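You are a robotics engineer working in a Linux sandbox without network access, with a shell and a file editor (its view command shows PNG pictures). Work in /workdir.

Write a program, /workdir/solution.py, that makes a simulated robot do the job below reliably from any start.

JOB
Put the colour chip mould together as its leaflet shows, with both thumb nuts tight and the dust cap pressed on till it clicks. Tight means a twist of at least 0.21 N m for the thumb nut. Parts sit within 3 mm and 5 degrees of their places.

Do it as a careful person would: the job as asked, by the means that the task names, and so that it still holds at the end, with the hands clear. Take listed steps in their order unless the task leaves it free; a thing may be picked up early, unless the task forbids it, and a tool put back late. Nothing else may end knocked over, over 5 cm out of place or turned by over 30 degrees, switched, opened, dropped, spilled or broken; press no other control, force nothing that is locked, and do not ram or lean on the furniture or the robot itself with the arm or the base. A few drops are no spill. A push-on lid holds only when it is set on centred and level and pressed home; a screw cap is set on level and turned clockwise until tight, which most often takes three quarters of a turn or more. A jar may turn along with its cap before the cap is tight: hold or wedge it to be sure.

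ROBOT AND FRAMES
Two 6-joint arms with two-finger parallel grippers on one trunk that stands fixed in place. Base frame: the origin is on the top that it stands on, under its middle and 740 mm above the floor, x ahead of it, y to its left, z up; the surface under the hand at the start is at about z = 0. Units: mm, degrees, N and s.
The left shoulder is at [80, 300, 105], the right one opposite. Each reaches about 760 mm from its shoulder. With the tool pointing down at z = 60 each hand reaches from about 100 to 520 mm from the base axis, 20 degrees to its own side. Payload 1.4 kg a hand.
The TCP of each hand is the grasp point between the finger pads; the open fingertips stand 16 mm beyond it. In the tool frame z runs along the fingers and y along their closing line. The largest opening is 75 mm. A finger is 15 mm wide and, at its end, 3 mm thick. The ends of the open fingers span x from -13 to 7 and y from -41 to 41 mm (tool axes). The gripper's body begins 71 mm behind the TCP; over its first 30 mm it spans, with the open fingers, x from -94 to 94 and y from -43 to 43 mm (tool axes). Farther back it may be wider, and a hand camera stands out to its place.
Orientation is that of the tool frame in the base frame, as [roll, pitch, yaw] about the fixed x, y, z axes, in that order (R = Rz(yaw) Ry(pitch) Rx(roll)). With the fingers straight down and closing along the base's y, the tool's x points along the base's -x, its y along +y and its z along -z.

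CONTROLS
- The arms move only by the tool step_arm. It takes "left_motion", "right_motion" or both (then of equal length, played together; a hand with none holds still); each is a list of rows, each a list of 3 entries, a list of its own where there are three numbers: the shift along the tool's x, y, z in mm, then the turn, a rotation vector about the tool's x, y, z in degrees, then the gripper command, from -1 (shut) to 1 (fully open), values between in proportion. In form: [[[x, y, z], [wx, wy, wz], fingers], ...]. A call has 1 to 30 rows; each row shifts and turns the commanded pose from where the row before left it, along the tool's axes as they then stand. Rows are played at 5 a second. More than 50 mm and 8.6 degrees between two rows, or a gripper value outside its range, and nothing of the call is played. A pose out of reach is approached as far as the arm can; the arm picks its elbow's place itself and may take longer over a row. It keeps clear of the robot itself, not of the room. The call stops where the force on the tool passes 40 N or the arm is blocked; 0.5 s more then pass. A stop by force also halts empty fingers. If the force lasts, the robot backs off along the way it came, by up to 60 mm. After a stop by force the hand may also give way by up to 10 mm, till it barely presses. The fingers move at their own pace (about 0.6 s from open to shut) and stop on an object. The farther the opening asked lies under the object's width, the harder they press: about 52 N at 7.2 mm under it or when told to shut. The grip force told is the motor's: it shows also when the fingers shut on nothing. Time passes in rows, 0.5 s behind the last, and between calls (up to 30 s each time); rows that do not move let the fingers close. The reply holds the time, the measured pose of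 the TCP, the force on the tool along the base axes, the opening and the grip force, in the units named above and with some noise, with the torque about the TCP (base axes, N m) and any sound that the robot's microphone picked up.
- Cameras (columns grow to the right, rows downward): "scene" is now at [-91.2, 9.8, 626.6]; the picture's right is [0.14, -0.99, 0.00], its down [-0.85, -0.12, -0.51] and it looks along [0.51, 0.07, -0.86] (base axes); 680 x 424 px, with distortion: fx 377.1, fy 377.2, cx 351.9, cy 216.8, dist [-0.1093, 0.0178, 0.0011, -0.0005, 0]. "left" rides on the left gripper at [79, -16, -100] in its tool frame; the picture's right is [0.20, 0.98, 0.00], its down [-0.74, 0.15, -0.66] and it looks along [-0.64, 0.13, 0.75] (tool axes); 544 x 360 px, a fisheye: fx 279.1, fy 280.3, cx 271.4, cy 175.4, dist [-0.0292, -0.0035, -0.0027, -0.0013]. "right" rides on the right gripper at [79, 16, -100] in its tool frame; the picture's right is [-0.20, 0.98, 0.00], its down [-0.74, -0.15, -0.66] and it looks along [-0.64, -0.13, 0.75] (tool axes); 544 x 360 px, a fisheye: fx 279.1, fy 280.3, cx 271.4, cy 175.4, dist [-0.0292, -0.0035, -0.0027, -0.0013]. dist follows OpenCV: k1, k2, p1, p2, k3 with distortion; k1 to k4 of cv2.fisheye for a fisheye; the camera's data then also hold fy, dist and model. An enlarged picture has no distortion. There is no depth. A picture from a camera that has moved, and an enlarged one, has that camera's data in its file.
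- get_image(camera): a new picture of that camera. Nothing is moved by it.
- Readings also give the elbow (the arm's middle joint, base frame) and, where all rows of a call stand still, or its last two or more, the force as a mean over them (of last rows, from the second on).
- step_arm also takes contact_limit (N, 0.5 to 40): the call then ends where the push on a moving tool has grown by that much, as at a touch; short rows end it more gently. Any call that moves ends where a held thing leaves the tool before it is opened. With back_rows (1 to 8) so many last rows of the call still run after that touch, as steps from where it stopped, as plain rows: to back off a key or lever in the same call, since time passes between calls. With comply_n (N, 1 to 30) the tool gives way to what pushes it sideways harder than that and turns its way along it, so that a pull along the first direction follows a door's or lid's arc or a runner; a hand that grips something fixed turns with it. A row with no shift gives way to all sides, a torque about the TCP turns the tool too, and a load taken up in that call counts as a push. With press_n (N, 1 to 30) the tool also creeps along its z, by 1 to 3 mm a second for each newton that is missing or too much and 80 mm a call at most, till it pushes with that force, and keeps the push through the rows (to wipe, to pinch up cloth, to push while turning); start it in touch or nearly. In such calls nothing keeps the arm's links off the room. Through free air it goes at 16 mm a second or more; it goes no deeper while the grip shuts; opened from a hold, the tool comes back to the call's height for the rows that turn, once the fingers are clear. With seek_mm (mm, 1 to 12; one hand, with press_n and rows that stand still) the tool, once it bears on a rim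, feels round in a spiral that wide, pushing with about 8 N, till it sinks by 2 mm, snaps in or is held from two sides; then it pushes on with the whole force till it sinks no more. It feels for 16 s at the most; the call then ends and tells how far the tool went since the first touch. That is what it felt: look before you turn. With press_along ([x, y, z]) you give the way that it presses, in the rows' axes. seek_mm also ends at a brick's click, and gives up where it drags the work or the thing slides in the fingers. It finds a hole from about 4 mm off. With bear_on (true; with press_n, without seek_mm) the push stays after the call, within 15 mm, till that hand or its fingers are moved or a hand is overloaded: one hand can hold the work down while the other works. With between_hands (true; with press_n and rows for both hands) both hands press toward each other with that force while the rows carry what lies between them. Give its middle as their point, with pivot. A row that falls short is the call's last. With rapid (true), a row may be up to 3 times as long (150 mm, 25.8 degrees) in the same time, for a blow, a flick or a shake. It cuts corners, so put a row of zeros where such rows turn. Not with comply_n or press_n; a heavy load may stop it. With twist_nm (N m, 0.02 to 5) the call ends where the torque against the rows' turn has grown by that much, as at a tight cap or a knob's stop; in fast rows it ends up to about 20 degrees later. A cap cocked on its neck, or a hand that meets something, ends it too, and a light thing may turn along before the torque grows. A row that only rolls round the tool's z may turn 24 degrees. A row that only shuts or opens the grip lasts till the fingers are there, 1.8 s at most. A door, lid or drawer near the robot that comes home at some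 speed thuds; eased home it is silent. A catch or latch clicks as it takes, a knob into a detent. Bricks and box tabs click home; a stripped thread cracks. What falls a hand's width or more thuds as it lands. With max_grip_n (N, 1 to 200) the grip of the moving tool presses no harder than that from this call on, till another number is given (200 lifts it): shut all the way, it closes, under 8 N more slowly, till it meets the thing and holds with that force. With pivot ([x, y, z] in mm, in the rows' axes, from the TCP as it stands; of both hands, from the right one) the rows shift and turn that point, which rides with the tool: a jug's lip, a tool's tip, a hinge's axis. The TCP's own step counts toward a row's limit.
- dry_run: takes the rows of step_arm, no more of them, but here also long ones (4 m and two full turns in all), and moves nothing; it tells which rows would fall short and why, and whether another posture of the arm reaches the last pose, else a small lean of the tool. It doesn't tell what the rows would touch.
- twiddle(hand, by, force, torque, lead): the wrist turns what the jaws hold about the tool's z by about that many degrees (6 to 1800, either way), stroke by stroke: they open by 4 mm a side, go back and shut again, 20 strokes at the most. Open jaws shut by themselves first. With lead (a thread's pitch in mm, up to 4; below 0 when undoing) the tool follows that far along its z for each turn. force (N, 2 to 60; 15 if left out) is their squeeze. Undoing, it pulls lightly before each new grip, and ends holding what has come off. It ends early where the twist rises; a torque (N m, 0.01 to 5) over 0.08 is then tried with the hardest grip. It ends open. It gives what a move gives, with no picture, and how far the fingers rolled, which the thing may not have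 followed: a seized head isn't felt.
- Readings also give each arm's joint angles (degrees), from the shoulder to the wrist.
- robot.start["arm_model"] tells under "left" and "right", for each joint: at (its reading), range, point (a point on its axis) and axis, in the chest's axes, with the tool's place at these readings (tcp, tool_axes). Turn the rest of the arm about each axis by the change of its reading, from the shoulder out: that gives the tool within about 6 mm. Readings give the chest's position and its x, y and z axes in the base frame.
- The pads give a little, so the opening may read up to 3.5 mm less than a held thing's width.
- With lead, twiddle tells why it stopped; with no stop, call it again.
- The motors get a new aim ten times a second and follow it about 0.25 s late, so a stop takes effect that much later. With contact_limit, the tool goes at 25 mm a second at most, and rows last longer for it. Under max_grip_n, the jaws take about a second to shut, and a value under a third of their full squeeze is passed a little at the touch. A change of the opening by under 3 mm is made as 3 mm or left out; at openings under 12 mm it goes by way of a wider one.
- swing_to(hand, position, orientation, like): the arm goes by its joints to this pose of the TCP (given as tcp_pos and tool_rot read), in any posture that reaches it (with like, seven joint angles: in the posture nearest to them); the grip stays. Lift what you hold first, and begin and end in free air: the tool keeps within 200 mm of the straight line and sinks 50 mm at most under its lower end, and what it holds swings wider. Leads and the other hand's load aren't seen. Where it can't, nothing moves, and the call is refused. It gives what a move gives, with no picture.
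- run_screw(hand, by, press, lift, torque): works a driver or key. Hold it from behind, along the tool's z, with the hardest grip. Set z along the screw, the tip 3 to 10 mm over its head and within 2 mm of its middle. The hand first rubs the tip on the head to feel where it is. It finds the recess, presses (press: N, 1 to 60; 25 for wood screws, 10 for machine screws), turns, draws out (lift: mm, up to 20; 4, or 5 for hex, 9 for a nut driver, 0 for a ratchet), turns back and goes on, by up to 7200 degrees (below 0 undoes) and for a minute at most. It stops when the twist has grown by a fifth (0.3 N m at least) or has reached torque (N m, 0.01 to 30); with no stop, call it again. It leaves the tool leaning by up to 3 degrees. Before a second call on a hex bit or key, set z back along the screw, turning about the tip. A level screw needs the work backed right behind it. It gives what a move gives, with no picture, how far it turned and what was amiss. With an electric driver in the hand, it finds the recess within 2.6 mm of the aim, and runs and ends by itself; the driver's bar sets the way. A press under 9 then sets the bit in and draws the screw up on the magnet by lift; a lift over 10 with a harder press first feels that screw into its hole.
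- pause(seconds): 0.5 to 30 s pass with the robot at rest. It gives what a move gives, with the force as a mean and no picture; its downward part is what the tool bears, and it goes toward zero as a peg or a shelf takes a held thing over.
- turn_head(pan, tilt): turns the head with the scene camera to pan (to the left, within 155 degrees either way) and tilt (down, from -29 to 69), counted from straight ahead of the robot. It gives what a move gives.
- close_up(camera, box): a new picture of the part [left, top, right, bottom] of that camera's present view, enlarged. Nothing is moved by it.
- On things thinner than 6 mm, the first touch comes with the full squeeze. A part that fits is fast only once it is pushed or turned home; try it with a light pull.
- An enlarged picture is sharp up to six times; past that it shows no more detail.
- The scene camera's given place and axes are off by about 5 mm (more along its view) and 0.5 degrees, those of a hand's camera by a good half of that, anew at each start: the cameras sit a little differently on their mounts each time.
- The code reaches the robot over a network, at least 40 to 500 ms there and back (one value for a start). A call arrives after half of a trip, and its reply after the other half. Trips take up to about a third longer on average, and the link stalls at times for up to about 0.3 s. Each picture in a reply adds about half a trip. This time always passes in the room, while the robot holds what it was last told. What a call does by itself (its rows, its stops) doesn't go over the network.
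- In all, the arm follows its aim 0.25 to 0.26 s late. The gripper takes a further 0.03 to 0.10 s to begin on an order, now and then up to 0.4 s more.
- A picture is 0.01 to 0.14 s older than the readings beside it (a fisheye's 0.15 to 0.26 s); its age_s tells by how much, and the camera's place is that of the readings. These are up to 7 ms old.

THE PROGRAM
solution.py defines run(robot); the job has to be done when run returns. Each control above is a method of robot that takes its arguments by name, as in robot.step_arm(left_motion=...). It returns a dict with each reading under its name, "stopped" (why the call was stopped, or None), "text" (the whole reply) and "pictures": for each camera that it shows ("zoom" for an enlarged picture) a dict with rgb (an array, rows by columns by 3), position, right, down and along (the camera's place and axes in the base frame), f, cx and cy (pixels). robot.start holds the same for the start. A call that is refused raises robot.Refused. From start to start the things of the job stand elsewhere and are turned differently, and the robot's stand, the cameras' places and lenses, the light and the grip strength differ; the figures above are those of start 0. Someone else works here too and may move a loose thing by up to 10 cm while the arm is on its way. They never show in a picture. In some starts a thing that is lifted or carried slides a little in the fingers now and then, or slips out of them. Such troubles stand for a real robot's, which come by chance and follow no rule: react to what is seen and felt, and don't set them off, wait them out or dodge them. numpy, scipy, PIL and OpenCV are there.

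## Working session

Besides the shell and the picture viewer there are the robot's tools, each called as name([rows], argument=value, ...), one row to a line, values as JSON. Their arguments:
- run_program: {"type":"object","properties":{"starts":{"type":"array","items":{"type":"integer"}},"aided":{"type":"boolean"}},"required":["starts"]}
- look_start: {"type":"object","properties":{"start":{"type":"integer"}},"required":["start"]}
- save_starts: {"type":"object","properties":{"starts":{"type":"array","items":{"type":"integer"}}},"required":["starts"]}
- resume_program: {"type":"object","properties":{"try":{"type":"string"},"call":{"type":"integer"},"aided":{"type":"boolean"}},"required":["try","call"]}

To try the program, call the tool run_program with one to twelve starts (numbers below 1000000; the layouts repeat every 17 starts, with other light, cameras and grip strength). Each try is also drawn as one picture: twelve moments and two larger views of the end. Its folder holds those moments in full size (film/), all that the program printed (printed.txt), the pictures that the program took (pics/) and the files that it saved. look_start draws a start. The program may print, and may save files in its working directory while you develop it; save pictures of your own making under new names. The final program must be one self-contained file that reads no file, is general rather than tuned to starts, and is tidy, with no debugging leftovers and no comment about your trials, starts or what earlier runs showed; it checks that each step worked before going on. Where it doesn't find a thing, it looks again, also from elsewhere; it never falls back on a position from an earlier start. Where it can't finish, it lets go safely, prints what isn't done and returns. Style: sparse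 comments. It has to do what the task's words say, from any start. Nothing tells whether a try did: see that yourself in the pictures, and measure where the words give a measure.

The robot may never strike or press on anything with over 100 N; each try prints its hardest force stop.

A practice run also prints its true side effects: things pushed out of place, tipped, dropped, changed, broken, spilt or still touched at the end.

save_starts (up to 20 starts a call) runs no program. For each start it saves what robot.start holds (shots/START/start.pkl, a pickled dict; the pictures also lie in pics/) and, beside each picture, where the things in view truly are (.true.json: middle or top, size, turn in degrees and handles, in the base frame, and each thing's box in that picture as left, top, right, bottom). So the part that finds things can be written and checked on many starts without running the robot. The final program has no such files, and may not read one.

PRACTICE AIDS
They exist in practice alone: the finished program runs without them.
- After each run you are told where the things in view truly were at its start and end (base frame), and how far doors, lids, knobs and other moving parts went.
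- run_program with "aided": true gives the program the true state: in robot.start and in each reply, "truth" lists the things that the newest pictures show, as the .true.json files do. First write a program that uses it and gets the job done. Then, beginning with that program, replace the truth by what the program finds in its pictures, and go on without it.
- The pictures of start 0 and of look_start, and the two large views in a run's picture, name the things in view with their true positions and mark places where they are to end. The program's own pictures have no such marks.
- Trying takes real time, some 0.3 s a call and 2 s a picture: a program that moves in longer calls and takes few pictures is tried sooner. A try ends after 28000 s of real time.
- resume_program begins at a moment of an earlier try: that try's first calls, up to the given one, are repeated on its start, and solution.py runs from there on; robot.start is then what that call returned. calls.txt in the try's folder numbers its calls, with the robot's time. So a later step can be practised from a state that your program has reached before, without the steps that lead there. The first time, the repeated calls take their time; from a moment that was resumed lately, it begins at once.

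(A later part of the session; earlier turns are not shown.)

```bash
cd /workdir; cat src/a_geom.py src/b_parts.py
```

```text
"""Assembles the colour chip mould with two arms, guided by edge models of its parts.

Poses are 4 x 4 matrices in mm; angles are degrees. A twist is (shift, turn) in a pose's own axes.
"""
from collections import Counter, defaultdict
from functools import lru_cache
from itertools import product

import cv2
import numpy as np
from scipy.spatial import ConvexHull
from scipy.spatial.transform import Rotation

norm = np.linalg.norm
UP = np.array([0.0, 0.0, 1.0])


class Failed(Exception):
    """A step did not work."""


# ---------------------------------------------------------------- geometry

def turn(vector):
    return cv2.Rodrigues(np.radians(np.asarray(vector, float)))[0]


def turn_of(R):
    return Rotation.from_matrix(R).as_rotvec(degrees=True)


def pose(p=(0, 0, 0), R=np.eye(3)):
    T = np.eye(4)
    T[:3, :3], T[:3, 3] = R, p
    return T


def spin(x=0.0, y=0.0, z=0.0):
    return pose(R=turn([x, y, z]))


def shift(x=0.0, y=0.0, z=0.0):
    return pose((x, y, z))


def raised(T, by):
    return shift(z=by) @ T


def drawn_back(T, by):
    """A tool's pose, raised in the plane between its fingers; next to an arm's foot it backs out along them."""
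    cramped = np.hypot(T[0, 3] - 60, abs(T[1, 3]) - 300) < 135
    return pose(by * (-T[:3, 2] if cramped else unit(UP - T[2, 1] * T[:3, 1]))) @ T


def inv(T):
    return pose(-T[:3, :3].T @ T[:3, 3], T[:3, :3].T)


def apply(T, X):
    return np.asarray(X, float) @ T[:3, :3].T + T[:3, 3]


def moved(T, twist):
    return T @ pose(twist[:3], turn(twist[3:]))


def twist_to(A, B):
    D = inv(A) @ B
    return np.r_[D[:3, 3], turn_of(D[:3, :3])]


def unit(v):
    return v / (norm(v, axis=-1, keepdims=True) + 1e-12)


def angle(a, b):
    return np.degrees(np.arctan2(norm(np.cross(a, b)), np.dot(a, b)))


def swing(a, b):
    """The shortest turn that takes direction a to direction b."""
    return turn(unit(np.cross(a, b)) * angle(a, b))


def corners(low, high):
    return np.array([[x, y, z] for x in (low[0], high[0]) for y in (low[1], high[1])
                     for z in (low[2], high[2])], float)


def ring(x, y, z, r, n):
    a = np.arange(n) * 2 * np.pi / n
    return np.column_stack([x + r * np.cos(a), y + r * np.sin(a), np.full(n, float(z))])


def block(low, high):
    return Solid(corners(low, high))


class Solid:
    """A convex body."""

    def __init__(self, points):
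        hull = ConvexHull(points)
        self.points = hull.points[hull.vertices]
        self.planes = np.unique(hull.equations.round(4), axis=0)
        self.middle = (self.points.min(0) + self.points.max(0)) / 2
        self.radius = norm(self.points - self.middle, axis=1).max()
        pairs = {(min(a, b), max(a, b)) for face in hull.simplices for a, b in zip(face, np.roll(face, 1))}
        skin = np.vstack([np.linspace(hull.points[a], hull.points[b], 12) for a, b in pairs])
        cells = np.round(skin / max(3.0, self.radius / 8))
        self.skin = np.vstack([self.points, skin[np.unique(cells, axis=0, return_index=True)[1]]])

    def distance(self, X):
        return (X @ self.planes[:, :3].T + self.planes[:, 3]).max(1)

    def hides(self, eye, X, grow):
        """Which of the points X lie behind this body, seen from eye."""
        gap = self.planes[:, :3] @ eye + self.planes[:, 3] - grow
        rate = (X - eye) @ self.planes[:, :3].T + 1e-9
        at = -gap / rate
        enter = np.where(rate < 0, at, 0).max(1)
        return (enter > 0) & (enter < np.where(rate < 0, 1, at).min(1, initial=1))


class Shape:
    """The edges that a thing shows and the convex bodies that it is made of."""

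    def __init__(self, step=1.0, solids=()):
        self.step = step
        self.edges = np.zeros((0, 7))
        self.walls = []
        self.solids = list(solids)

    def path(self, points, weight=1.0):
        points = np.asarray(points, float)
            n = max(1, round(norm(b - a) / self.step))
            X = a + np.outer((np.arange(n) + 0.5) / n, b - a)
            self.edges = np.r_[self.edges, np.c_[X, np.tile(np.r_[unit(b - a), weight], (n, 1))]]
        return self

    def frame(self, x, y, z, weight=1.0, at=(0, 0)):
        return self.path(np.add([(x, y, z), (-x, y, z), (-x, -y, z), (x, -y, z), (x, y, z)], (*at, 0)), weight)

    def circle(self, r, z, x=0.0, y=0.0, weight=1.0):
        n = max(20, round(2 * np.pi * r / self.step))
        X = ring(x, y, z, r, n)
        self.edges = np.r_[self.edges, np.c_[X, np.cross(UP, X - (x, y, z)) / r, np.full(n, weight)]]
        return self

    def box(self, x, y, low, high, foot=1.0, at=(0, 0)):
        points = corners((-x, -y, low), (x, y, high)) + (*at, 0)
        self.solids.append(Solid(points))
        for post in points.reshape(4, 2, 3):
            self.path(post, foot)
        return self.frame(x, y, high, 1.0, at).frame(x, y, low, foot, at)

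    def lathe(self, profile, x=0.0, y=0.0):
        """A convex turned body; profile lists (radius, height, weight of that rim)."""
        self.solids.append(Solid(np.vstack([ring(x, y, z, r, 24) for r, z, _ in profile])))
        for r, z, weight in profile:
            if weight:
                self.circle(r, z, x, y, weight)
        for (r, z, _), (r2, z2, _) in zip(profile, profile[1:]):
            if r == r2:
                self.walls.append((x, y, r, z, z2))
        return self

    def join(self, other, T):
        rows = other.edges.copy()
        rows[:, :3], rows[:, 3:6] = apply(T, rows[:, :3]), rows[:, 3:6] @ T[:3, :3].T
        rows[:, 6] *= other.step / self.step
        self.edges = np.r_[self.edges, rows]
        self.solids += [Solid(apply(T, solid.points)) for solid in other.solids]
        return self

    def outline(self, eye):
        """Rows of point, direction and weight for the edges that are seen from eye."""
        rows = [self.edges]
        for x, y, r, low, high in self.walls:
            far = np.hypot(eye[0] - x, eye[1] - y)
            if far > r:
                n = max(2, round((high - low) / self.step))
                z = low + (np.arange(n) + 0.5) * (high - low) / n
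                for side in (-1, 1):
                    a = np.arctan2(eye[1] - y, eye[0] - x) + side * np.arccos(r / far)
                    row = np.tile([x + r * np.cos(a), y + r * np.sin(a), 0, 0, 0, 1, 1], (n, 1))
                    row[:, 2] = z
                    rows.append(row)
        rows = np.vstack(rows)
        for solid in self.solids:
            rows = rows[~solid.hides(eye, rows[:, :3], -0.1)]
        return rows

    @property
    def points(self):
        return np.vstack([solid.points for solid in self.solids])


def gap(a, A, b, B, limit):
    """The distance between shapes a and b at poses A and B, or the limit if it is more."""
    there, back = inv(B) @ A, inv(A) @ B
    middles, radii = apply(there, [s.middle for s in a.solids]), np.array([s.radius for s in a.solids])
    for other in b.solids:
        for i in np.flatnonzero(other.distance(middles) - radii < limit):
            solid = a.solids[i]
            limit = min(limit, other.distance(apply(there, solid.skin)).min(),
                        solid.distance(apply(back, other.skin)).min())
    return limit


# ---------------------------------------------------------------- the kit

BOARD_TOP = 8.0
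LEAFLET_FOOT = 180.0   # from the board's middle
PAD = np.array([-1.0, 0.0, 16.0])   # middle of the fingertips' end, in the tool's frame


class Kind:
    """A kind of thing, with the turns that leave it alike, the ways it may lie and the ways to grip it.

    A grip pinches the part at a height on its axis, with the fingertips a bite beyond that point.
    """

    def __init__(self, name, colour, shape, twins=(), turned=False, heights=(0,), bites=(0,), axes=(1,), count=1):
        self.name, self.colour, self.shape, self.turned, self.count = name, colour, shape, turned, count
        self.squeeze = 12 if colour == 'red' else 200
        self.half = shape.points.max(0)
        self.radius = norm(shape.points, axis=1).max()
        self.pallor = 0.25 / self.radius * (len(bites) > 1)   # how much smaller than its model it may look
        twins = [np.eye(4), *twins]
        self.alike = np.array([T @ spin(z=a) for T in twins for a in range(0, 360 if turned else 1, 15)])
        self.faces = [np.eye(4), spin(y=90), spin(y=180)]
        if turned:
            self.faces = self.faces[:4 - len(twins)]
            tilts = [(0, 1), (25, 8), (55, 14), (90, 20), (125, 14), (155, 8), (180, 1)][:10 - 3 * len(twins)]
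            ways = [(1, 1, lean, height, bite) for lean in np.arange(-142.5, 143, 7.5) for height in heights
                    for bite in bites if bite >= 2 or np.abs(turn([0, lean, 0])[0, ::2]) @ (5.1, bite) > 2.8]
            ways += [(2, 1, 0, 0, bite) for bite in bites if bite >= 2]
            attitudes = [spin(z=(180 if tilt == 90 and len(twins) > 1 else 360) * i / n) @ spin(y=tilt)
                         for tilt, n in tilts for i in range(n)]
        else:
            self.faces += [spin(x=90), spin(y=-90), spin(x=-90)][:5 - 2 * len(twins)]
            self.faces = self.faces if len(axes) > 1 else self.faces[:1]
            ways = [(axis, side, lean, 0, bite) for axis in axes for side in (1, -1)
                    for lean in (np.arange(-180, 180, 7.5) if len(axes) > 1 else range(-28, 29, 4)) for bite in bites]
            attitudes = [spin(z=a) @ face for face in self.faces
                         for a in np.arange(0, 360 if len(axes) > 1 else 180, 400 / self.radius)]
        self.stances = [raised(T, -self.bottom(T)) for T in attitudes]
        self.grips = np.array([self.grip(*way) for way in ways])
        self.widths = np.array([2 * self.half[way[0]] for way in ways])
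        self.flaws = np.array([0.35 * (max(bites) - bite) + 0.15 * abs(height - heights[0]) + 2 * (axis == 2)
                               for axis, _, _, height, bite in ways])

    @staticmethod
    def grip(axis, side, lean, height, bite):
        closing = side * np.eye(3)[axis]
        along = -UP if axis < 2 else np.eye(3)[0]
        R = np.column_stack([np.cross(closing, along), closing, along])
        return pose(height * UP, R) @ spin(y=lean) @ pose(bite * UP - PAD)

    def turn_between(self, A, B):
        """The angle between two poses of such a part, apart from turns that leave it alike."""
        D = inv(A) @ B @ self.alike
        cosine = D[:, 2, 2] if self.turned else (np.trace(D, axis1=1, axis2=2) - 2) / 2
        return np.degrees(np.arccos(min(1, cosine.max())))

    def bottom(self, T):
        return apply(T, self.shape.points)[:, 2].min()


def board_shape():
    shape = Shape(4.0).box(150, 320, 0, BOARD_TOP, 0).box(15, 95, BOARD_TOP, 20, 0.5, (85, 200))
    shape.box(20, 20, BOARD_TOP, 22, 0.5, (87, -155))
    shape.solids += [block((42, y - 4, BOARD_TOP), (108, y + 4, 16)) for y in (18, -58)]
    return shape


def leaflet_shape():
    lean = spin(y=30)
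    shape = Shape(4.0, [Solid(apply(lean, corners((0, -210, -2), (4, 210, 305))))])
    for y in (-210, -203, -101, 0, 101, 203, 210):
        shape.path(apply(lean, [(0, y, 8), (0, y, 180)]), 0.5)
    for z in (0, 7, 96):
        shape.path(apply(lean, [(0, -203, z), (0, 203, z)]))
    return shape


def stand_shape():
    """The head's pole and the feet of the arms."""
    shape = Shape(4.0).lathe([(42, 60, 0), (42, 300, 0)]).lathe([(54, 0, 0), (42, 60, 0)])
    for y in (-300, 300):
        shape.lathe([(42, 0, 0), (42, 55, 0), (60, 80, 0), (60, 140, 0)], 60, y)
        shape.solids.append(block((24, y - 100, 0), (96, y + 100, 3)))
    return shape


def bolster_shape():
    shape = Shape(2.0).box(95, 38, -22, 0, 0.3).frame(47.1, 21.8, 0)
    for k in (-1, 1):
        shape.circle(6.6, 0, 58 * k, -16 * k).lathe([(4, 0, 0), (4, 45.3, 0.3), (3, 46.3, 1)], 80 * k)
    return shape


def plate_shape():
    shape = Shape(2.0).box(95, 26, -7, 7, 0.3).circle(7.5, 7)
    for k in (-1, 1):
        shape.circle(6.6, 7, 58 * k, -16 * k).circle(5, 7, 80 * k).circle(6, 7, 37.3 * k, 11 * k)
    return shape


def runner_shape():
    shape = Shape(1.0, [block((-10, -21, -13), (10, 21, 10)), block((-10, 3.2, 10), (10, 21, 13)),
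                        block((-10, -21, 10), (10, -3.2, 13))]).frame(10, 21, -13)
    for k in (-1, 1):
        shape.path([(-10, 3.2 * k, 13), (-10, 21 * k, 13), (10, 21 * k, 13), (10, 3.2 * k, 13)])
        shape.path([(-10, 3.2 * k, 13), (10, 3.2 * k, 13)], 1.5)
        shape.path([(10 * k, -3.2, 13), (10 * k, -3.2, 10), (10 * k, 3.2, 10), (10 * k, 3.2, 13)], 2)
        for side in (-1, 1):
            shape.path([(10 * k, 21 * side, -13), (10 * k, 21 * side, 13)])
    return shape


def insert_shape():
    shape = Shape(1.0).box(18, 21, -13, 13).frame(13.9, 18.2, 13, 0.1, (2.1, 0)).circle(5.25, 11.5, 9.3, 11, 2.5)
    shape.path([(-18, -2, 13), (-18, -2, 12), (-18, 2, 12), (-18, 2, 13)], 3)
    shape.solids = [block((-18, -21, -13), (18, 21, 11.5)), block((-18, 18.2, 11.5), (18, 21, 13)),
                    block((-18, -21, 11.5), (18, -18.2, 13))]
    return shape


def pin_shape(r, h, bevel):
    return Shape(0.5).lathe([(r - bevel, -h, 1), (r, bevel - h, 1), (r, h - bevel, 1), (r - bevel, h, 1)])


STAND = Kind('stand', None, stand_shape())
BOARD = Kind('kit board', 'blue', board_shape())
LEAFLET = Kind('leaflet', None, leaflet_shape())
FINGERS, CLOTH = (Kind(name, None, Shape(1.0, [block((0, 0, 0), (1, 1, 1))])) for name in ('fingers', 'cloth'))
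BOLSTER = Kind('bolster', 'steel', bolster_shape(), [spin(z=180)])
RUNNER = Kind('runner block', 'black', runner_shape(), [spin(z=180)], bites=(-2.5, 2, 6), axes=(0, 1, 2))
INSERT = Kind('cavity insert', 'brass', insert_shape(), bites=(-2.5, 2, 6), axes=(0, 1, 2), count=2)
CORE_PIN = Kind('core pin', 'black', pin_shape(4.9, 14.5, 1.4), [spin(x=180)], True,
                heights=(2, 6, 9.5), bites=(0, 1.5, 3, 4.5, 7), count=2)
GUIDE_PIN = Kind('guide pin', 'steel', pin_shape(5.9, 21, 1.7), [spin(x=180)], True,
                 heights=(5, 11, 16), bites=(1, 2.2, 3.5, 5, 8), count=2)
PLATE = Kind('top plate', 'steel', plate_shape(), [spin(z=180)], bites=(5, 10))
NUT = Kind('thumb nut', 'black', Shape(0.7).lathe([(9.1, -9, 1), (9.1, -2.9, 0)])
           .lathe([(13.6, -2.9, 1), (13.6, 8, 0), (12.9, 9, 1)]).circle(4.2, 9).circle(4.2, -9),
           turned=True, heights=(3, 0), bites=(4, 7, 9.5), count=2)
BUSH = Kind('sprue bush', 'steel', Shape(0.7).lathe([(5.4, -17, 0.5), (6.8, -15.6, 0.5), (6.8, -3.2, 0)])
            .lathe([(12, -3.2, 1), (12, 15.5, 1), (10.5, 17, 1)]),
            turned=True, heights=(7, 2), bites=(4, 7.5))
RING = Kind('locating ring', 'orange', Shape(1.0).lathe([(22, -5.5, 1), (22, 4.7, 1), (21.2, 5.5, 1)])
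            .circle(13.4, 5.5).circle(13, -5.5), [spin(x=180)], True, bites=(2, 3.8))
CAP = Kind('dust cap', 'red', Shape(1.0).lathe([(15, -8, 1), (15, 6.5, 1), (13.5, 8, 1)]).circle(12, -8),
           turned=True, heights=(0, -3), bites=(3, 6))
UPPER_ARM = Shape(4.0).lathe([(30, -55, 0), (62, -20, 0), (62, 264, 0)])
PARTS = (PLATE, INSERT, RING, CAP, RUNNER, NUT, BUSH, GUIDE_PIN, CORE_PIN)


@lru_cache(None)
def hand_shape(opening, side):
    """The hand in the tool's frame: two fingers, the body, the wrist and the camera."""
    z = np.array([16, 14.5, 7, 0, -6, -12, -30, -50, -70])
    front = np.array([5.2, 6.6, 7.2, 7.2, 7.3, 7.3, 9.2, 9.9, 11])
    back = np.array([-5, -6.9, -13.7, -19.4, -23, -27.9, -42.5, -53.4, -80])
    outer = opening / 2 + np.array([0, 2, 3, 4.2, 5.2, 6.1, 12.2, 20.1, 21])
    inner = opening / 2 + 0.04 * np.maximum(0, -6 - z)
    shape = Shape(1.0)
    for k in (-1, 1):
        shape.path(np.c_[front, k * outer, z][:-1])
        if opening > 30:
            shape.path(np.r_[[(front[0], k * inner[0], z[0])], np.c_[back, k * inner, z][:-1]])
        for part in (slice(0, 6), slice(5, 9)):
            shape.solids.append(Solid(np.vstack([np.c_[x, k * y, z][part] for x in (front, back)
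                                                 for y in (inner, outer)])))
    shape.solids += [block((-108, -46, -110), (18, 46, -66)), block((-85, -40, -205), (-3, 40, -110)),
                     block((0, -16 * side - 20, -135), (99, -16 * side + 20, -82))]
    return shape
```

```bash
cd /workdir; cat src/c_vision.py src/d_belief.py
```

```text
# ---------------------------------------------------------------- seeing

def camera_pose(data):
    axes = np.column_stack([data['right'], data['down'], data['along']])
    return pose(data['position'], Rotation.from_matrix(axes).as_matrix())


def to_pixels(lens, X):
    """Pixels of points that are given in the camera's frame."""
    x = X[:, :2] / np.maximum(X[:, 2:], 1.0)
    k = lens.get('dist')
    if k is not None:
        r = norm(x, axis=1, keepdims=True) + 1e-9
        if lens.get('model') == 'fisheye':
            t = np.arctan(r)
            x = x / r * t * (1 + k[0] * t ** 2 + k[1] * t ** 4 + k[2] * t ** 6 + k[3] * t ** 8)
        else:
            r = np.minimum(r, 1.6)
            x = x * (1 + k[0] * r ** 2 + k[1] * r ** 4)
    return x * (lens['f'], lens.get('fy', lens['f'])) + (lens['cx'], lens['cy'])


def slopes(picture):
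    """Products of a picture's slopes along x and y, summed over its colours."""
    gx, gy = (cv2.Sobel(picture, cv2.CV_32F, *d) / 8 for d in ((1, 0), (0, 1)))
    return [(a * b).sum(2) for a, b in ((gx, gx), (gx, gy), (gy, gy))]


class View:
    """A picture, its camera, and the bodies that may hide things in it."""

    def __init__(self, data, camera):
        self.lens, self.camera = data, camera
        self.block([])
        self.eye = camera.eye(camera.belief.x, data)
        self.rgb = np.asarray(data['rgb'])
        self.size = np.array(self.rgb.shape[1::-1])
        self.grain = max(0.5, float(np.median(norm(np.diff(self.tone, axis=1), axis=2))))

    @property
    @lru_cache(2)
    def tone(self):
        return cv2.GaussianBlur(np.sqrt(np.float32(self.rgb) + 12) * 20, (0, 0), 0.8)

    def pixels(self, X):
        return to_pixels(self.lens, apply(inv(self.eye), np.atleast_2d(X)))

    def ray(self, uv):
        """The direction to a pixel of an enlarged picture."""
        return unit(self.eye[:3, :3] @ np.r_[(uv - (self.lens['cx'], self.lens['cy'])) / self.lens['f'], 1])

    def at_height(self, point, z):
        """The point at height z that is seen behind or before this one."""
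        eye = self.eye[:3, 3]
        return eye + (point - eye) * (z - eye[2]) / (point[..., 2:] - eye[2])

    @property
    @lru_cache(2)
    def tints(self):
        hue, depth, light = cv2.split(cv2.cvtColor(cv2.blur(np.float32(self.rgb) / 255, (3, 3)), cv2.COLOR_RGB2HSV))
        tints = {'brass': (np.abs(hue - 50) < 18) & (depth > 0.35), 'orange': (np.abs(hue - 23) < 13) & (depth > 0.5),
                 'red': (np.abs(hue - 180) > 166) & (depth > 0.38),
                 'black': (light < 0.33) | (light < 0.55 * np.percentile(light, 90)) & (depth < 0.3)}
        tints['steel'] = ~np.any([tints['brass'], tints['orange'], tints['red'], light < 0.15], 0)
        tints['blue'] = (np.abs(hue - 215) < 25) & (depth > 0.3) & (light > 0.25)
        return tints

    def cover(self, bodies, margin=0):
        """A mask of where these convex bodies, given by their corners, lie in the picture."""
        mask = np.zeros(self.rgb.shape[:2], np.uint8)
        for points in bodies:
            points = points[apply(inv(self.eye), points)[:, 2] > 20]
            if len(points):
                hull = cv2.convexHull(np.clip(self.pixels(points), -2e4, 2e4).astype(np.int32))
                cv2.fillConvexPoly(mask, hull, 1)
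                cv2.polylines(mask, [hull], True, 1, 1 + int(2 * margin))
        return mask > 0

    def patches(self, colour, z):
        """The convex outlines at height z of the large patches of a colour on the table, the largest first."""
        x, y = np.meshgrid(np.arange(-50, 560, 2.0), np.arange(-760, 760, 2.0))
        uv = self.pixels(np.c_[x.ravel(), y.ravel(), np.full(x.size, z)]).reshape(*x.shape, 2)
        plan = cv2.remap(self.tints[colour].astype(np.uint8), uv.astype(np.float32), None, cv2.INTER_NEAREST)
        plan = cv2.morphologyEx(plan, cv2.MORPH_OPEN, np.ones((3, 3)))
        rims = [rim for rim in cv2.findContours(plan, cv2.RETR_EXTERNAL, cv2.CHAIN_APPROX_SIMPLE)[0]
                if cv2.contourArea(rim) > 1200]
        return [(2 * cv2.convexHull(rim)[:, 0] + (x[0, 0], y[0, 0])).astype(np.float32)
                for rim in sorted(rims, key=cv2.contourArea, reverse=True)]

    def knots(self, mask, size):
        """Pixels round which sharp edges of several directions crowd within the mask, the clearest first."""
        xx, xy, yy = slopes(self.tone - cv2.GaussianBlur(self.tone, (0, 0), 2.5))
        weight = mask * (xx + yy) / (xx + yy + (2 + 2 * self.grain) ** 2) * (xx + yy > (1 + self.grain) ** 2)
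        bent = weight * np.array([xx + yy, xx - yy, 2 * xy]) / (xx + yy + 1e-6)
        step = max(1, int(size / 5))
        total, a, b = (cv2.GaussianBlur(cv2.blur(layer, (step, step))[::step, ::step], (0, 0), size / step,
                                        borderType=cv2.BORDER_CONSTANT) for layer in bent.astype(np.float32))
        crowd = (total - np.hypot(a, b)) * size
        peaks = np.argwhere((crowd >= cv2.dilate(crowd, np.ones((5, 5)))) & (crowd > 0.15))
        return step * peaks[np.argsort(-crowd[tuple(peaks.T)])][:, ::-1]

    def inside(self, uv, border=3):
        return ((uv > border) & (uv < self.size - 1 - border)).all(-1)

    def scale(self, points):
        """Pixels to a mm at a point, or amid several."""
        return self.lens['f'] / max(apply(inv(self.eye), points)[..., 2].mean(), 1.0)

    def block(self, things):
        placed = [(solid, T) for shape, T in ((thing.shape, thing.T) for thing in things) for solid in shape.solids]
        self.blockers = [(solid, inv(T)) for solid, T in placed]
        self.balls = np.reshape([(*apply(T, solid.middle), solid.radius) for solid, T in placed], (-1, 4))

    def outline(self, shape, T, blocked=True):
        eye = self.eye[:3, 3]
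        rows = shape.outline(apply(inv(T), eye))
        X = apply(T, rows[:, :3])
        seen = self.inside(self.pixels(X))
        if blocked and seen.any():
            middle = X[seen].mean(0)
            ray, to = unit(middle - eye), self.balls[:, :3] - eye
            aside = norm(to - np.outer(to @ ray, ray), axis=1) - self.balls[:, 3]
            for i in np.flatnonzero(aside < norm(X[seen] - middle, axis=1).max() + 1):
                solid, back = self.blockers[i]
                seen &= ~solid.hides(apply(back, eye), apply(back, X), 0.4)
        return rows[seen]

    def trace(self, rows, T):
        """Pixels, normals and weights of outline rows; edges seen end-on count less."""
        X = apply(T, rows[:, :3])
        uv = self.pixels(X)
        along = self.pixels(apply(T, rows[:, :3] + 0.1 * rows[:, 3:6])) - uv
        weight = rows[:, 6] * np.minimum(1, norm(along, axis=1) / (0.1 * self.scale(X)))
        return uv, unit(along)[:, ::-1] * (1, -1), weight

    def crossings(self, uv, normal, reach):
        """Offsets along each normal and how clear an edge peaks there (0 to 1)."""
        d = np.arange(-reach - 2, reach + 2.01, 0.5)
        profile = 0
        for t in (-2, -1, 0, 1, 2):
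            at = (uv + t * normal[:, ::-1] * (1, -1))[:, None] + d[:, None] * normal[:, None]
            profile = profile + cv2.remap(self.tone, at.astype(np.float32), None, cv2.INTER_LINEAR,
                                          borderMode=cv2.BORDER_REPLICATE)
        slope = norm(profile[:, 3:] - profile[:, :-3], axis=2) / 7.5
        a, b, c = slope[:, :-2], slope[:, 1:-1], slope[:, 2:]
        offset = d[1:-4] + 0.75 + 0.25 * np.clip((c - a) / (2 * b - a - c + 1e-6), -1, 1)
        return offset, np.where((b >= a) & (b > c), b * b / (b * b + (1.2 + self.grain) ** 2), 0)

    @lru_cache(4)
    def edge_maps(self, shrink):
        """How clear an edge lies near each pixel of the shrunk picture, for twelve normals."""
        xx, xy, yy = slopes(cv2.resize(self.tone, None, fx=1 / shrink, fy=1 / shrink, interpolation=cv2.INTER_AREA))
        maps = []
        for a in np.arange(12) * np.pi / 12:
            across = np.maximum((xx - yy) * np.cos(2 * a) + 2 * xy * np.sin(2 * a) - 0.6 * (xx + yy), 0)
            clear = (across / (across + 0.4 * (2.5 + self.grain) ** 2)).astype(np.float32)
            maps.append(cv2.GaussianBlur(clear, (0, 0), 0.7) - 0.5 * cv2.blur(clear, (9, 9)))
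        return np.array(maps)

    @lru_cache(2)
    def padded_maps(self, shrink, pad):
        return np.pad(self.edge_maps(shrink), ((0, 0), (pad, pad + 1), (pad, pad + 1)))


def spread(T, shifts, turns):
    """Covariance of a twist of T from standard deviations along and about the outer axes."""
    R = np.kron(np.eye(2), T[:3, :3])
    return R.T @ np.diag(np.r_[np.broadcast_to(shifts, 3), np.broadcast_to(turns, 3)] ** 2.0) @ R


class Fit:
    """A pose, how much of its outline is borne out (0 to 1), and what the pictures alone say of it."""

    def __init__(self, T, score=0.0, seen=0.0, info=np.zeros((6, 6)), pull=np.zeros(6)):
        self.T, self.score, self.seen, self.info, self.pull = T, score, seen, info, pull
        self.evidence = seen * (score - 0.5)


def gleam(shape, T, view):
    """A bonus or penalty: a lying guide pin has faint sides, but bright streaks along it that end with it."""
    if shape is not GUIDE_PIN.shape or abs(T[2, 2]) > 0.3:
        return 0.0
    r, _, h = GUIDE_PIN.half
    s, t = np.meshgrid(np.linspace(-0.6, 0.6, 15) * r, np.r_[-h - 7, np.linspace(-0.8, 0.8, 7) * h, h + 7])
    across = unit(np.cross(T[:3, 2], T[:3, 3] - view.eye[:3, 3]))
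    uv = view.pixels(T[:3, 3] + np.outer(s, across) + np.outer(t, T[:3, 2])).reshape(*s.shape, 2)
    strip = cv2.remap(view.tone, np.float32(uv), None, cv2.INTER_LINEAR, borderMode=cv2.BORDER_REPLICATE).mean(2)
    strip -= strip.mean(1, keepdims=True)
    streaks = np.median(strip[1:-1], 0)
    beyond = np.clip(strip[[0, -1]] @ streaks / (streaks @ streaks + 1e-6), 0, 1).mean()
    ridge = np.abs(np.diff(streaks)).sum() - abs(streaks[0] - streaks[-1])
    return 0.4 * (ridge / (ridge + 80) * (1 - beyond) - 0.4)


def refine(shape, T, view, prior, cov, off=1.0):
    """Moves the pose T, whose edges may be off by some mm, till they lie on those of the view."""
    stiffness, rows = np.linalg.inv(cov), view.outline(shape, T)
    if len(rows) < 6:
        return Fit(T)
    scale = view.scale(apply(T, rows[:, :3]))
    fine = max(0.8, 0.17 * scale)
    for width in (*np.geomspace(max(off * scale, 2 * fine), fine, 7), fine):
        rows = view.outline(shape, T)
        if len(rows) < 6:
            return Fit(T)
        uv, normal, weight = view.trace(rows, T)
        offset, clear = view.crossings(uv, normal, np.ceil(2.5 * width))
        likely = clear * np.exp(-0.5 * (offset / width) ** 2)
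        best = np.arange(len(uv)), likely.argmax(1)
        J = np.column_stack([((view.pixels(apply(moved(T, d), rows[:, :3])) - uv) * normal).sum(1)
                             for d in 0.01 * np.eye(6)]) / 0.01
        w = weight * likely[best] * min(1, 40 / weight.sum()) / (0.5 * width) ** 2
        info, pull = J.T @ (J * w[:, None]), J.T @ (w * offset[best])
        step = np.linalg.solve(info + stiffness, pull + stiffness @ twist_to(T, prior))
        T = moved(T, step)
    score = np.average(likely[best], weights=weight) + gleam(shape, T, view)
    return Fit(T, score, weight.sum() * shape.step, info, pull - info @ step)


def shaken(fit, fitted, merit, enough):
    """Starts a middling fit anew from near by, since it may have caught the wrong one of two close rims."""
    for nudge in np.random.default_rng(0).normal(0, np.repeat([0.7, 4], 3), (20, 6)):
        if 0.38 < fit.score < enough:
            fit = max(fit, fitted(moved(fit.T, nudge), 0.5), key=merit)
    return fit


def slide(shape, T, view, reach, grid, blocked=True):
    """The two best (score, pose) pairs when the shape is slid up to reach mm across the view."""
    rows = view.outline(shape, T, blocked)
    if len(rows) < 6:
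        return []
    length = rows[:, 6].sum() * shape.step
    rows = rows[::1 + len(rows) // 120]
    scale = view.scale(apply(T, rows[:, :3]))
    shrink = int(np.clip(round(scale * grid), 1, 10))
    uv, normal, weight = view.trace(rows, T)
    n = 4 * int(np.ceil(reach * scale / shrink / 4))
    maps = view.padded_maps(shrink, n)
    bins = np.round(np.arctan2(normal[:, 1], normal[:, 0]) * 12 / np.pi).astype(int) % 12
    weight = weight / (np.bincount(bins, weight)[bins] + 1e-6) ** 0.25
    score = np.zeros((2 * n + 1, 2 * n + 1), np.float32)
    for (u, v), b, w in zip(np.round((uv + 0.5) / shrink - 0.5).astype(int), bins, weight / weight.sum()):
        score += w * maps[b, v:v + 2 * n + 1, u:u + 2 * n + 1]
    peaks = np.argwhere(score >= cv2.dilate(score, np.ones((5, 5))))
    hits = [(score[v, u], pose(view.eye[:3, :3] @ np.array([u - n, v - n, 0]) * shrink / scale) @ T)
            for v, u in peaks[np.argsort(-score[tuple(peaks.T)])[:12]]]
    return sorted((((score + gleam(shape, T, view)) * length ** 0.5, T) for score, T in hits), key=lambda hit: -hit[0])[:2]


def grid_for(kind):
    return float(np.clip(kind.radius / 14, 0.8, 2.0))


def sweep(kind, shape, guesses, view, reach, count=7):
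    """Likely poses of a part that lies about as in one of the guesses, up to reach mm from it."""
    hits = [(score, pose(view.at_height(T[:3, 3], guess[2, 3]), T[:3, :3])) for guess in guesses
            for score, T in slide(shape, guess, view, reach, grid_for(kind), False)]
    hits.sort(key=lambda hit: -hit[0])
    return [T for _, T in hits if T[2, 2] > 0.99][:1] + [T for _, T in hits[:count]]


def polish(kind, shape, hits, view, favourite=None, fully=True):
    """The best fit that the hits lead to; in doubt an upright one, or one that lies like the favourite fit."""
    def fitted(T, off, height):
        prior = pose(view.at_height(T[:3, 3], height), T[:3, :3])
        cov = spread(prior, (4, 4, 3), 10)
        cov[5, 5] *= 0.01 if kind.turned else 1
        return refine(shape, prior, view, prior, cov, off)

    def merit(fit):
        alike = favourite is not None and kind.turn_between(fit.T, favourite.T) < 25
        return fit.evidence + 0.1 * kind.radius * ((fit.T[2, 2] > 0.8) + 2 * alike)

    fits = [fitted(T, 1.2 * grid_for(kind), T[2, 3]) for T in hits] + [favourite] * bool(favourite)
    best = max(fits, key=merit, default=Fit(np.eye(4)))
    if fully and fits and len(kind.faces) > 1:
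        height = best.T[2, 3]
        best = shaken(best, lambda T, off: fitted(T, off, height), merit, 0.78)
        best = max([best, *(fitted(best.T @ spin(*flip), 0.5, best.T[2, 3]) for flip in 180 * np.eye(3))], key=merit)
    return best


# ---------------------------------------------------------------- what is known

class Belief:
    """One Kalman filter over the errors of arms and cameras and the poses of things."""

    def __init__(self):
        self.x, self.P = np.zeros(0), np.zeros((0, 0))
        self.things = []

    def add(self, mean, deviation):
        slots = len(self.x) + np.arange(len(mean))
        self.x, self.P = np.r_[self.x, mean], np.pad(self.P, (0, len(mean)))
        self.P[slots, slots] = np.square(deviation)
        return slots

    def fade(self, slots, keep, fresh):
        """Keeps that share of what is known of the slots and adds a fresh covariance."""
        self.x[slots] *= keep
        self.P[slots] *= np.reshape(keep, (-1, 1))
        self.P[:, slots] *= keep
        self.P[np.ix_(slots, slots)] += fresh

    def expect(self, thing, view):
        """Where the thing should appear, the Jacobian of that pose and its covariance."""
        def seen(x):
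            T = inv(view.camera.eye(x, view.lens)) @ thing.pose(x)
            return pose(T[:3, 3] * (1 + x[thing.shrink]), T[:3, :3])

        T, H = seen(self.x), np.zeros((6, len(self.x)))
        for i in {*thing.slots, *thing.shrink, *view.camera.lens_slots}:
            x = self.x.copy()
            x[i] += 0.01
            H[:, i] = twist_to(T, seen(x)) / 0.01
        return view.eye @ T, H, H @ self.P @ H.T + 1e-4 * np.eye(6)

    def match(self, thing, view):
        """The best fit of a thing near where it is expected."""
        T, _, S = self.expect(thing, view)
        kind, shape = thing.kind, thing.shape
        draws = np.random.default_rng(0).multivariate_normal(np.zeros(6), S, 40)
        across = np.std(draws[:, :3] @ T[:3, :3].T @ view.eye[:3, :2], 0).max()
        wobble = np.radians(draws[:, 3:].std(0).max()) * norm(shape.edges[:, :3], axis=1).max()
        guesses = [T] + [moved(T, d) for d in draws[:int(3 * wobble ** 2)]]
        hits = [hit for G in guesses for hit in slide(shape, G, view, 3 * across + 1, grid_for(kind))]
        hits = sorted(hits, key=lambda hit: -hit[0])[:4]

        def fitted(guess, off):
            fit = refine(shape, guess, view, T, S, off)
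            off = twist_to(T, fit.T)
            fit.surprise = off @ np.linalg.solve(S, off)
            return fit

        def merit(fit):
            return fit.score - 0.003 * fit.surprise

        fit = max((fitted(G, np.clip(wobble, 0.7, 2.5)) for G in (T, *(hit[1] for hit in hits))), key=merit)
        for draw in draws * 0.8 if kind is FINGERS else ():   # one finger may fit while the other doesn't
            fit = fit if fit.score > 0.78 else max(fit, fitted(moved(T, draw), 2.5), key=merit)
        return shaken(fit, fitted, merit, 0.7) if len(kind.faces) > 1 else fit

    def learn(self, thing, view, fit):
        T, H, S = self.expect(thing, view)
        floor = spread(inv(view.eye) @ T, (0.12, 0.12, 0.004 * norm(T[:3, 3] - view.eye[:3, 3])), 0.15)
        gain = self.P @ H.T @ np.linalg.inv(np.eye(6) + fit.info @ (S + floor))
        self.x += gain @ (fit.info @ twist_to(T, fit.T) + fit.pull)
        self.P -= gain @ fit.info @ H @ self.P
        self.P = (self.P + self.P.T) / 2
        for other in self.things:
            other.local = moved(other.local, self.x[other.own])
            self.x[other.own] = 0
        view.eye = view.camera.eye(self.x, view.lens)


class Thing:
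    """Something with an uncertain pose, either in the room or riding on a hand or another thing."""

    def __init__(self, belief, kind, T, cov):
        self.belief, self.kind, self.shape = belief, kind, kind.shape
        self.own = belief.add(np.zeros(6), 0)
        self.shrink = belief.add([0], kind.pallor)
        self.sighted, self.misses = False, 0
        self.put(T, cov)
        belief.things.append(self)

    def put(self, T, cov, parent=None):
        self.parent = parent
        self.local = inv(parent.T) @ T if parent else T
        self.belief.fade(self.own, 0, cov)

    def loosen(self, shifts, turns):
        self.belief.fade(self.own, 1, spread(self.T, shifts, turns))

    def pose(self, x):
        T = moved(self.local, x[self.own])
        return self.parent.pose(x) @ T if self.parent else T

    @property
    def T(self):
        return self.pose(self.belief.x)

    def bodies(self):
        """Corners of its convex bodies, but for the board that things lie on and the pole that the head is on."""
        return [apply(self.T, solid.points) for solid in self.shape.solids[self.kind in (STAND, BOARD):]]

    @property
    def slots(self):
        return [*self.own, *(self.parent.slots if self.parent else ())]


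class Head:
    """The scene camera."""

    def __init__(self, robot, belief):
        self.robot, self.belief = robot, belief
        self.lens_slots = belief.add(np.zeros(6), [4, 4, 8, 0.45, 0.45, 0.45])
        self.lens = robot.start['pictures']['scene']

    def eye(self, x, lens):
        return moved(camera_pose(lens), x[self.lens_slots])

    def face(self, point):
        self.robot.turn_head(pan=float(np.degrees(np.arctan2(point[1], point[0] + 65))), tilt=60)
        self.lens = self.robot.get_image(camera='scene')['pictures']['scene']
        return View(self.lens, self)

    def look(self, points):
        size = np.array(self.lens['rgb'].shape[1::-1])
        uv = np.clip(View(self.lens, self).pixels(points), 0, size)
        half = np.maximum(np.ptp(uv, axis=0), size / 6) / 2
        middle = np.clip((uv.min(0) + uv.max(0)) / 2, half, size - half)
        reply = self.robot.close_up(camera='scene', box=[int(v) for v in (*(middle - half), *(middle + half))])
        return View(reply['pictures']['zoom'], self)
```

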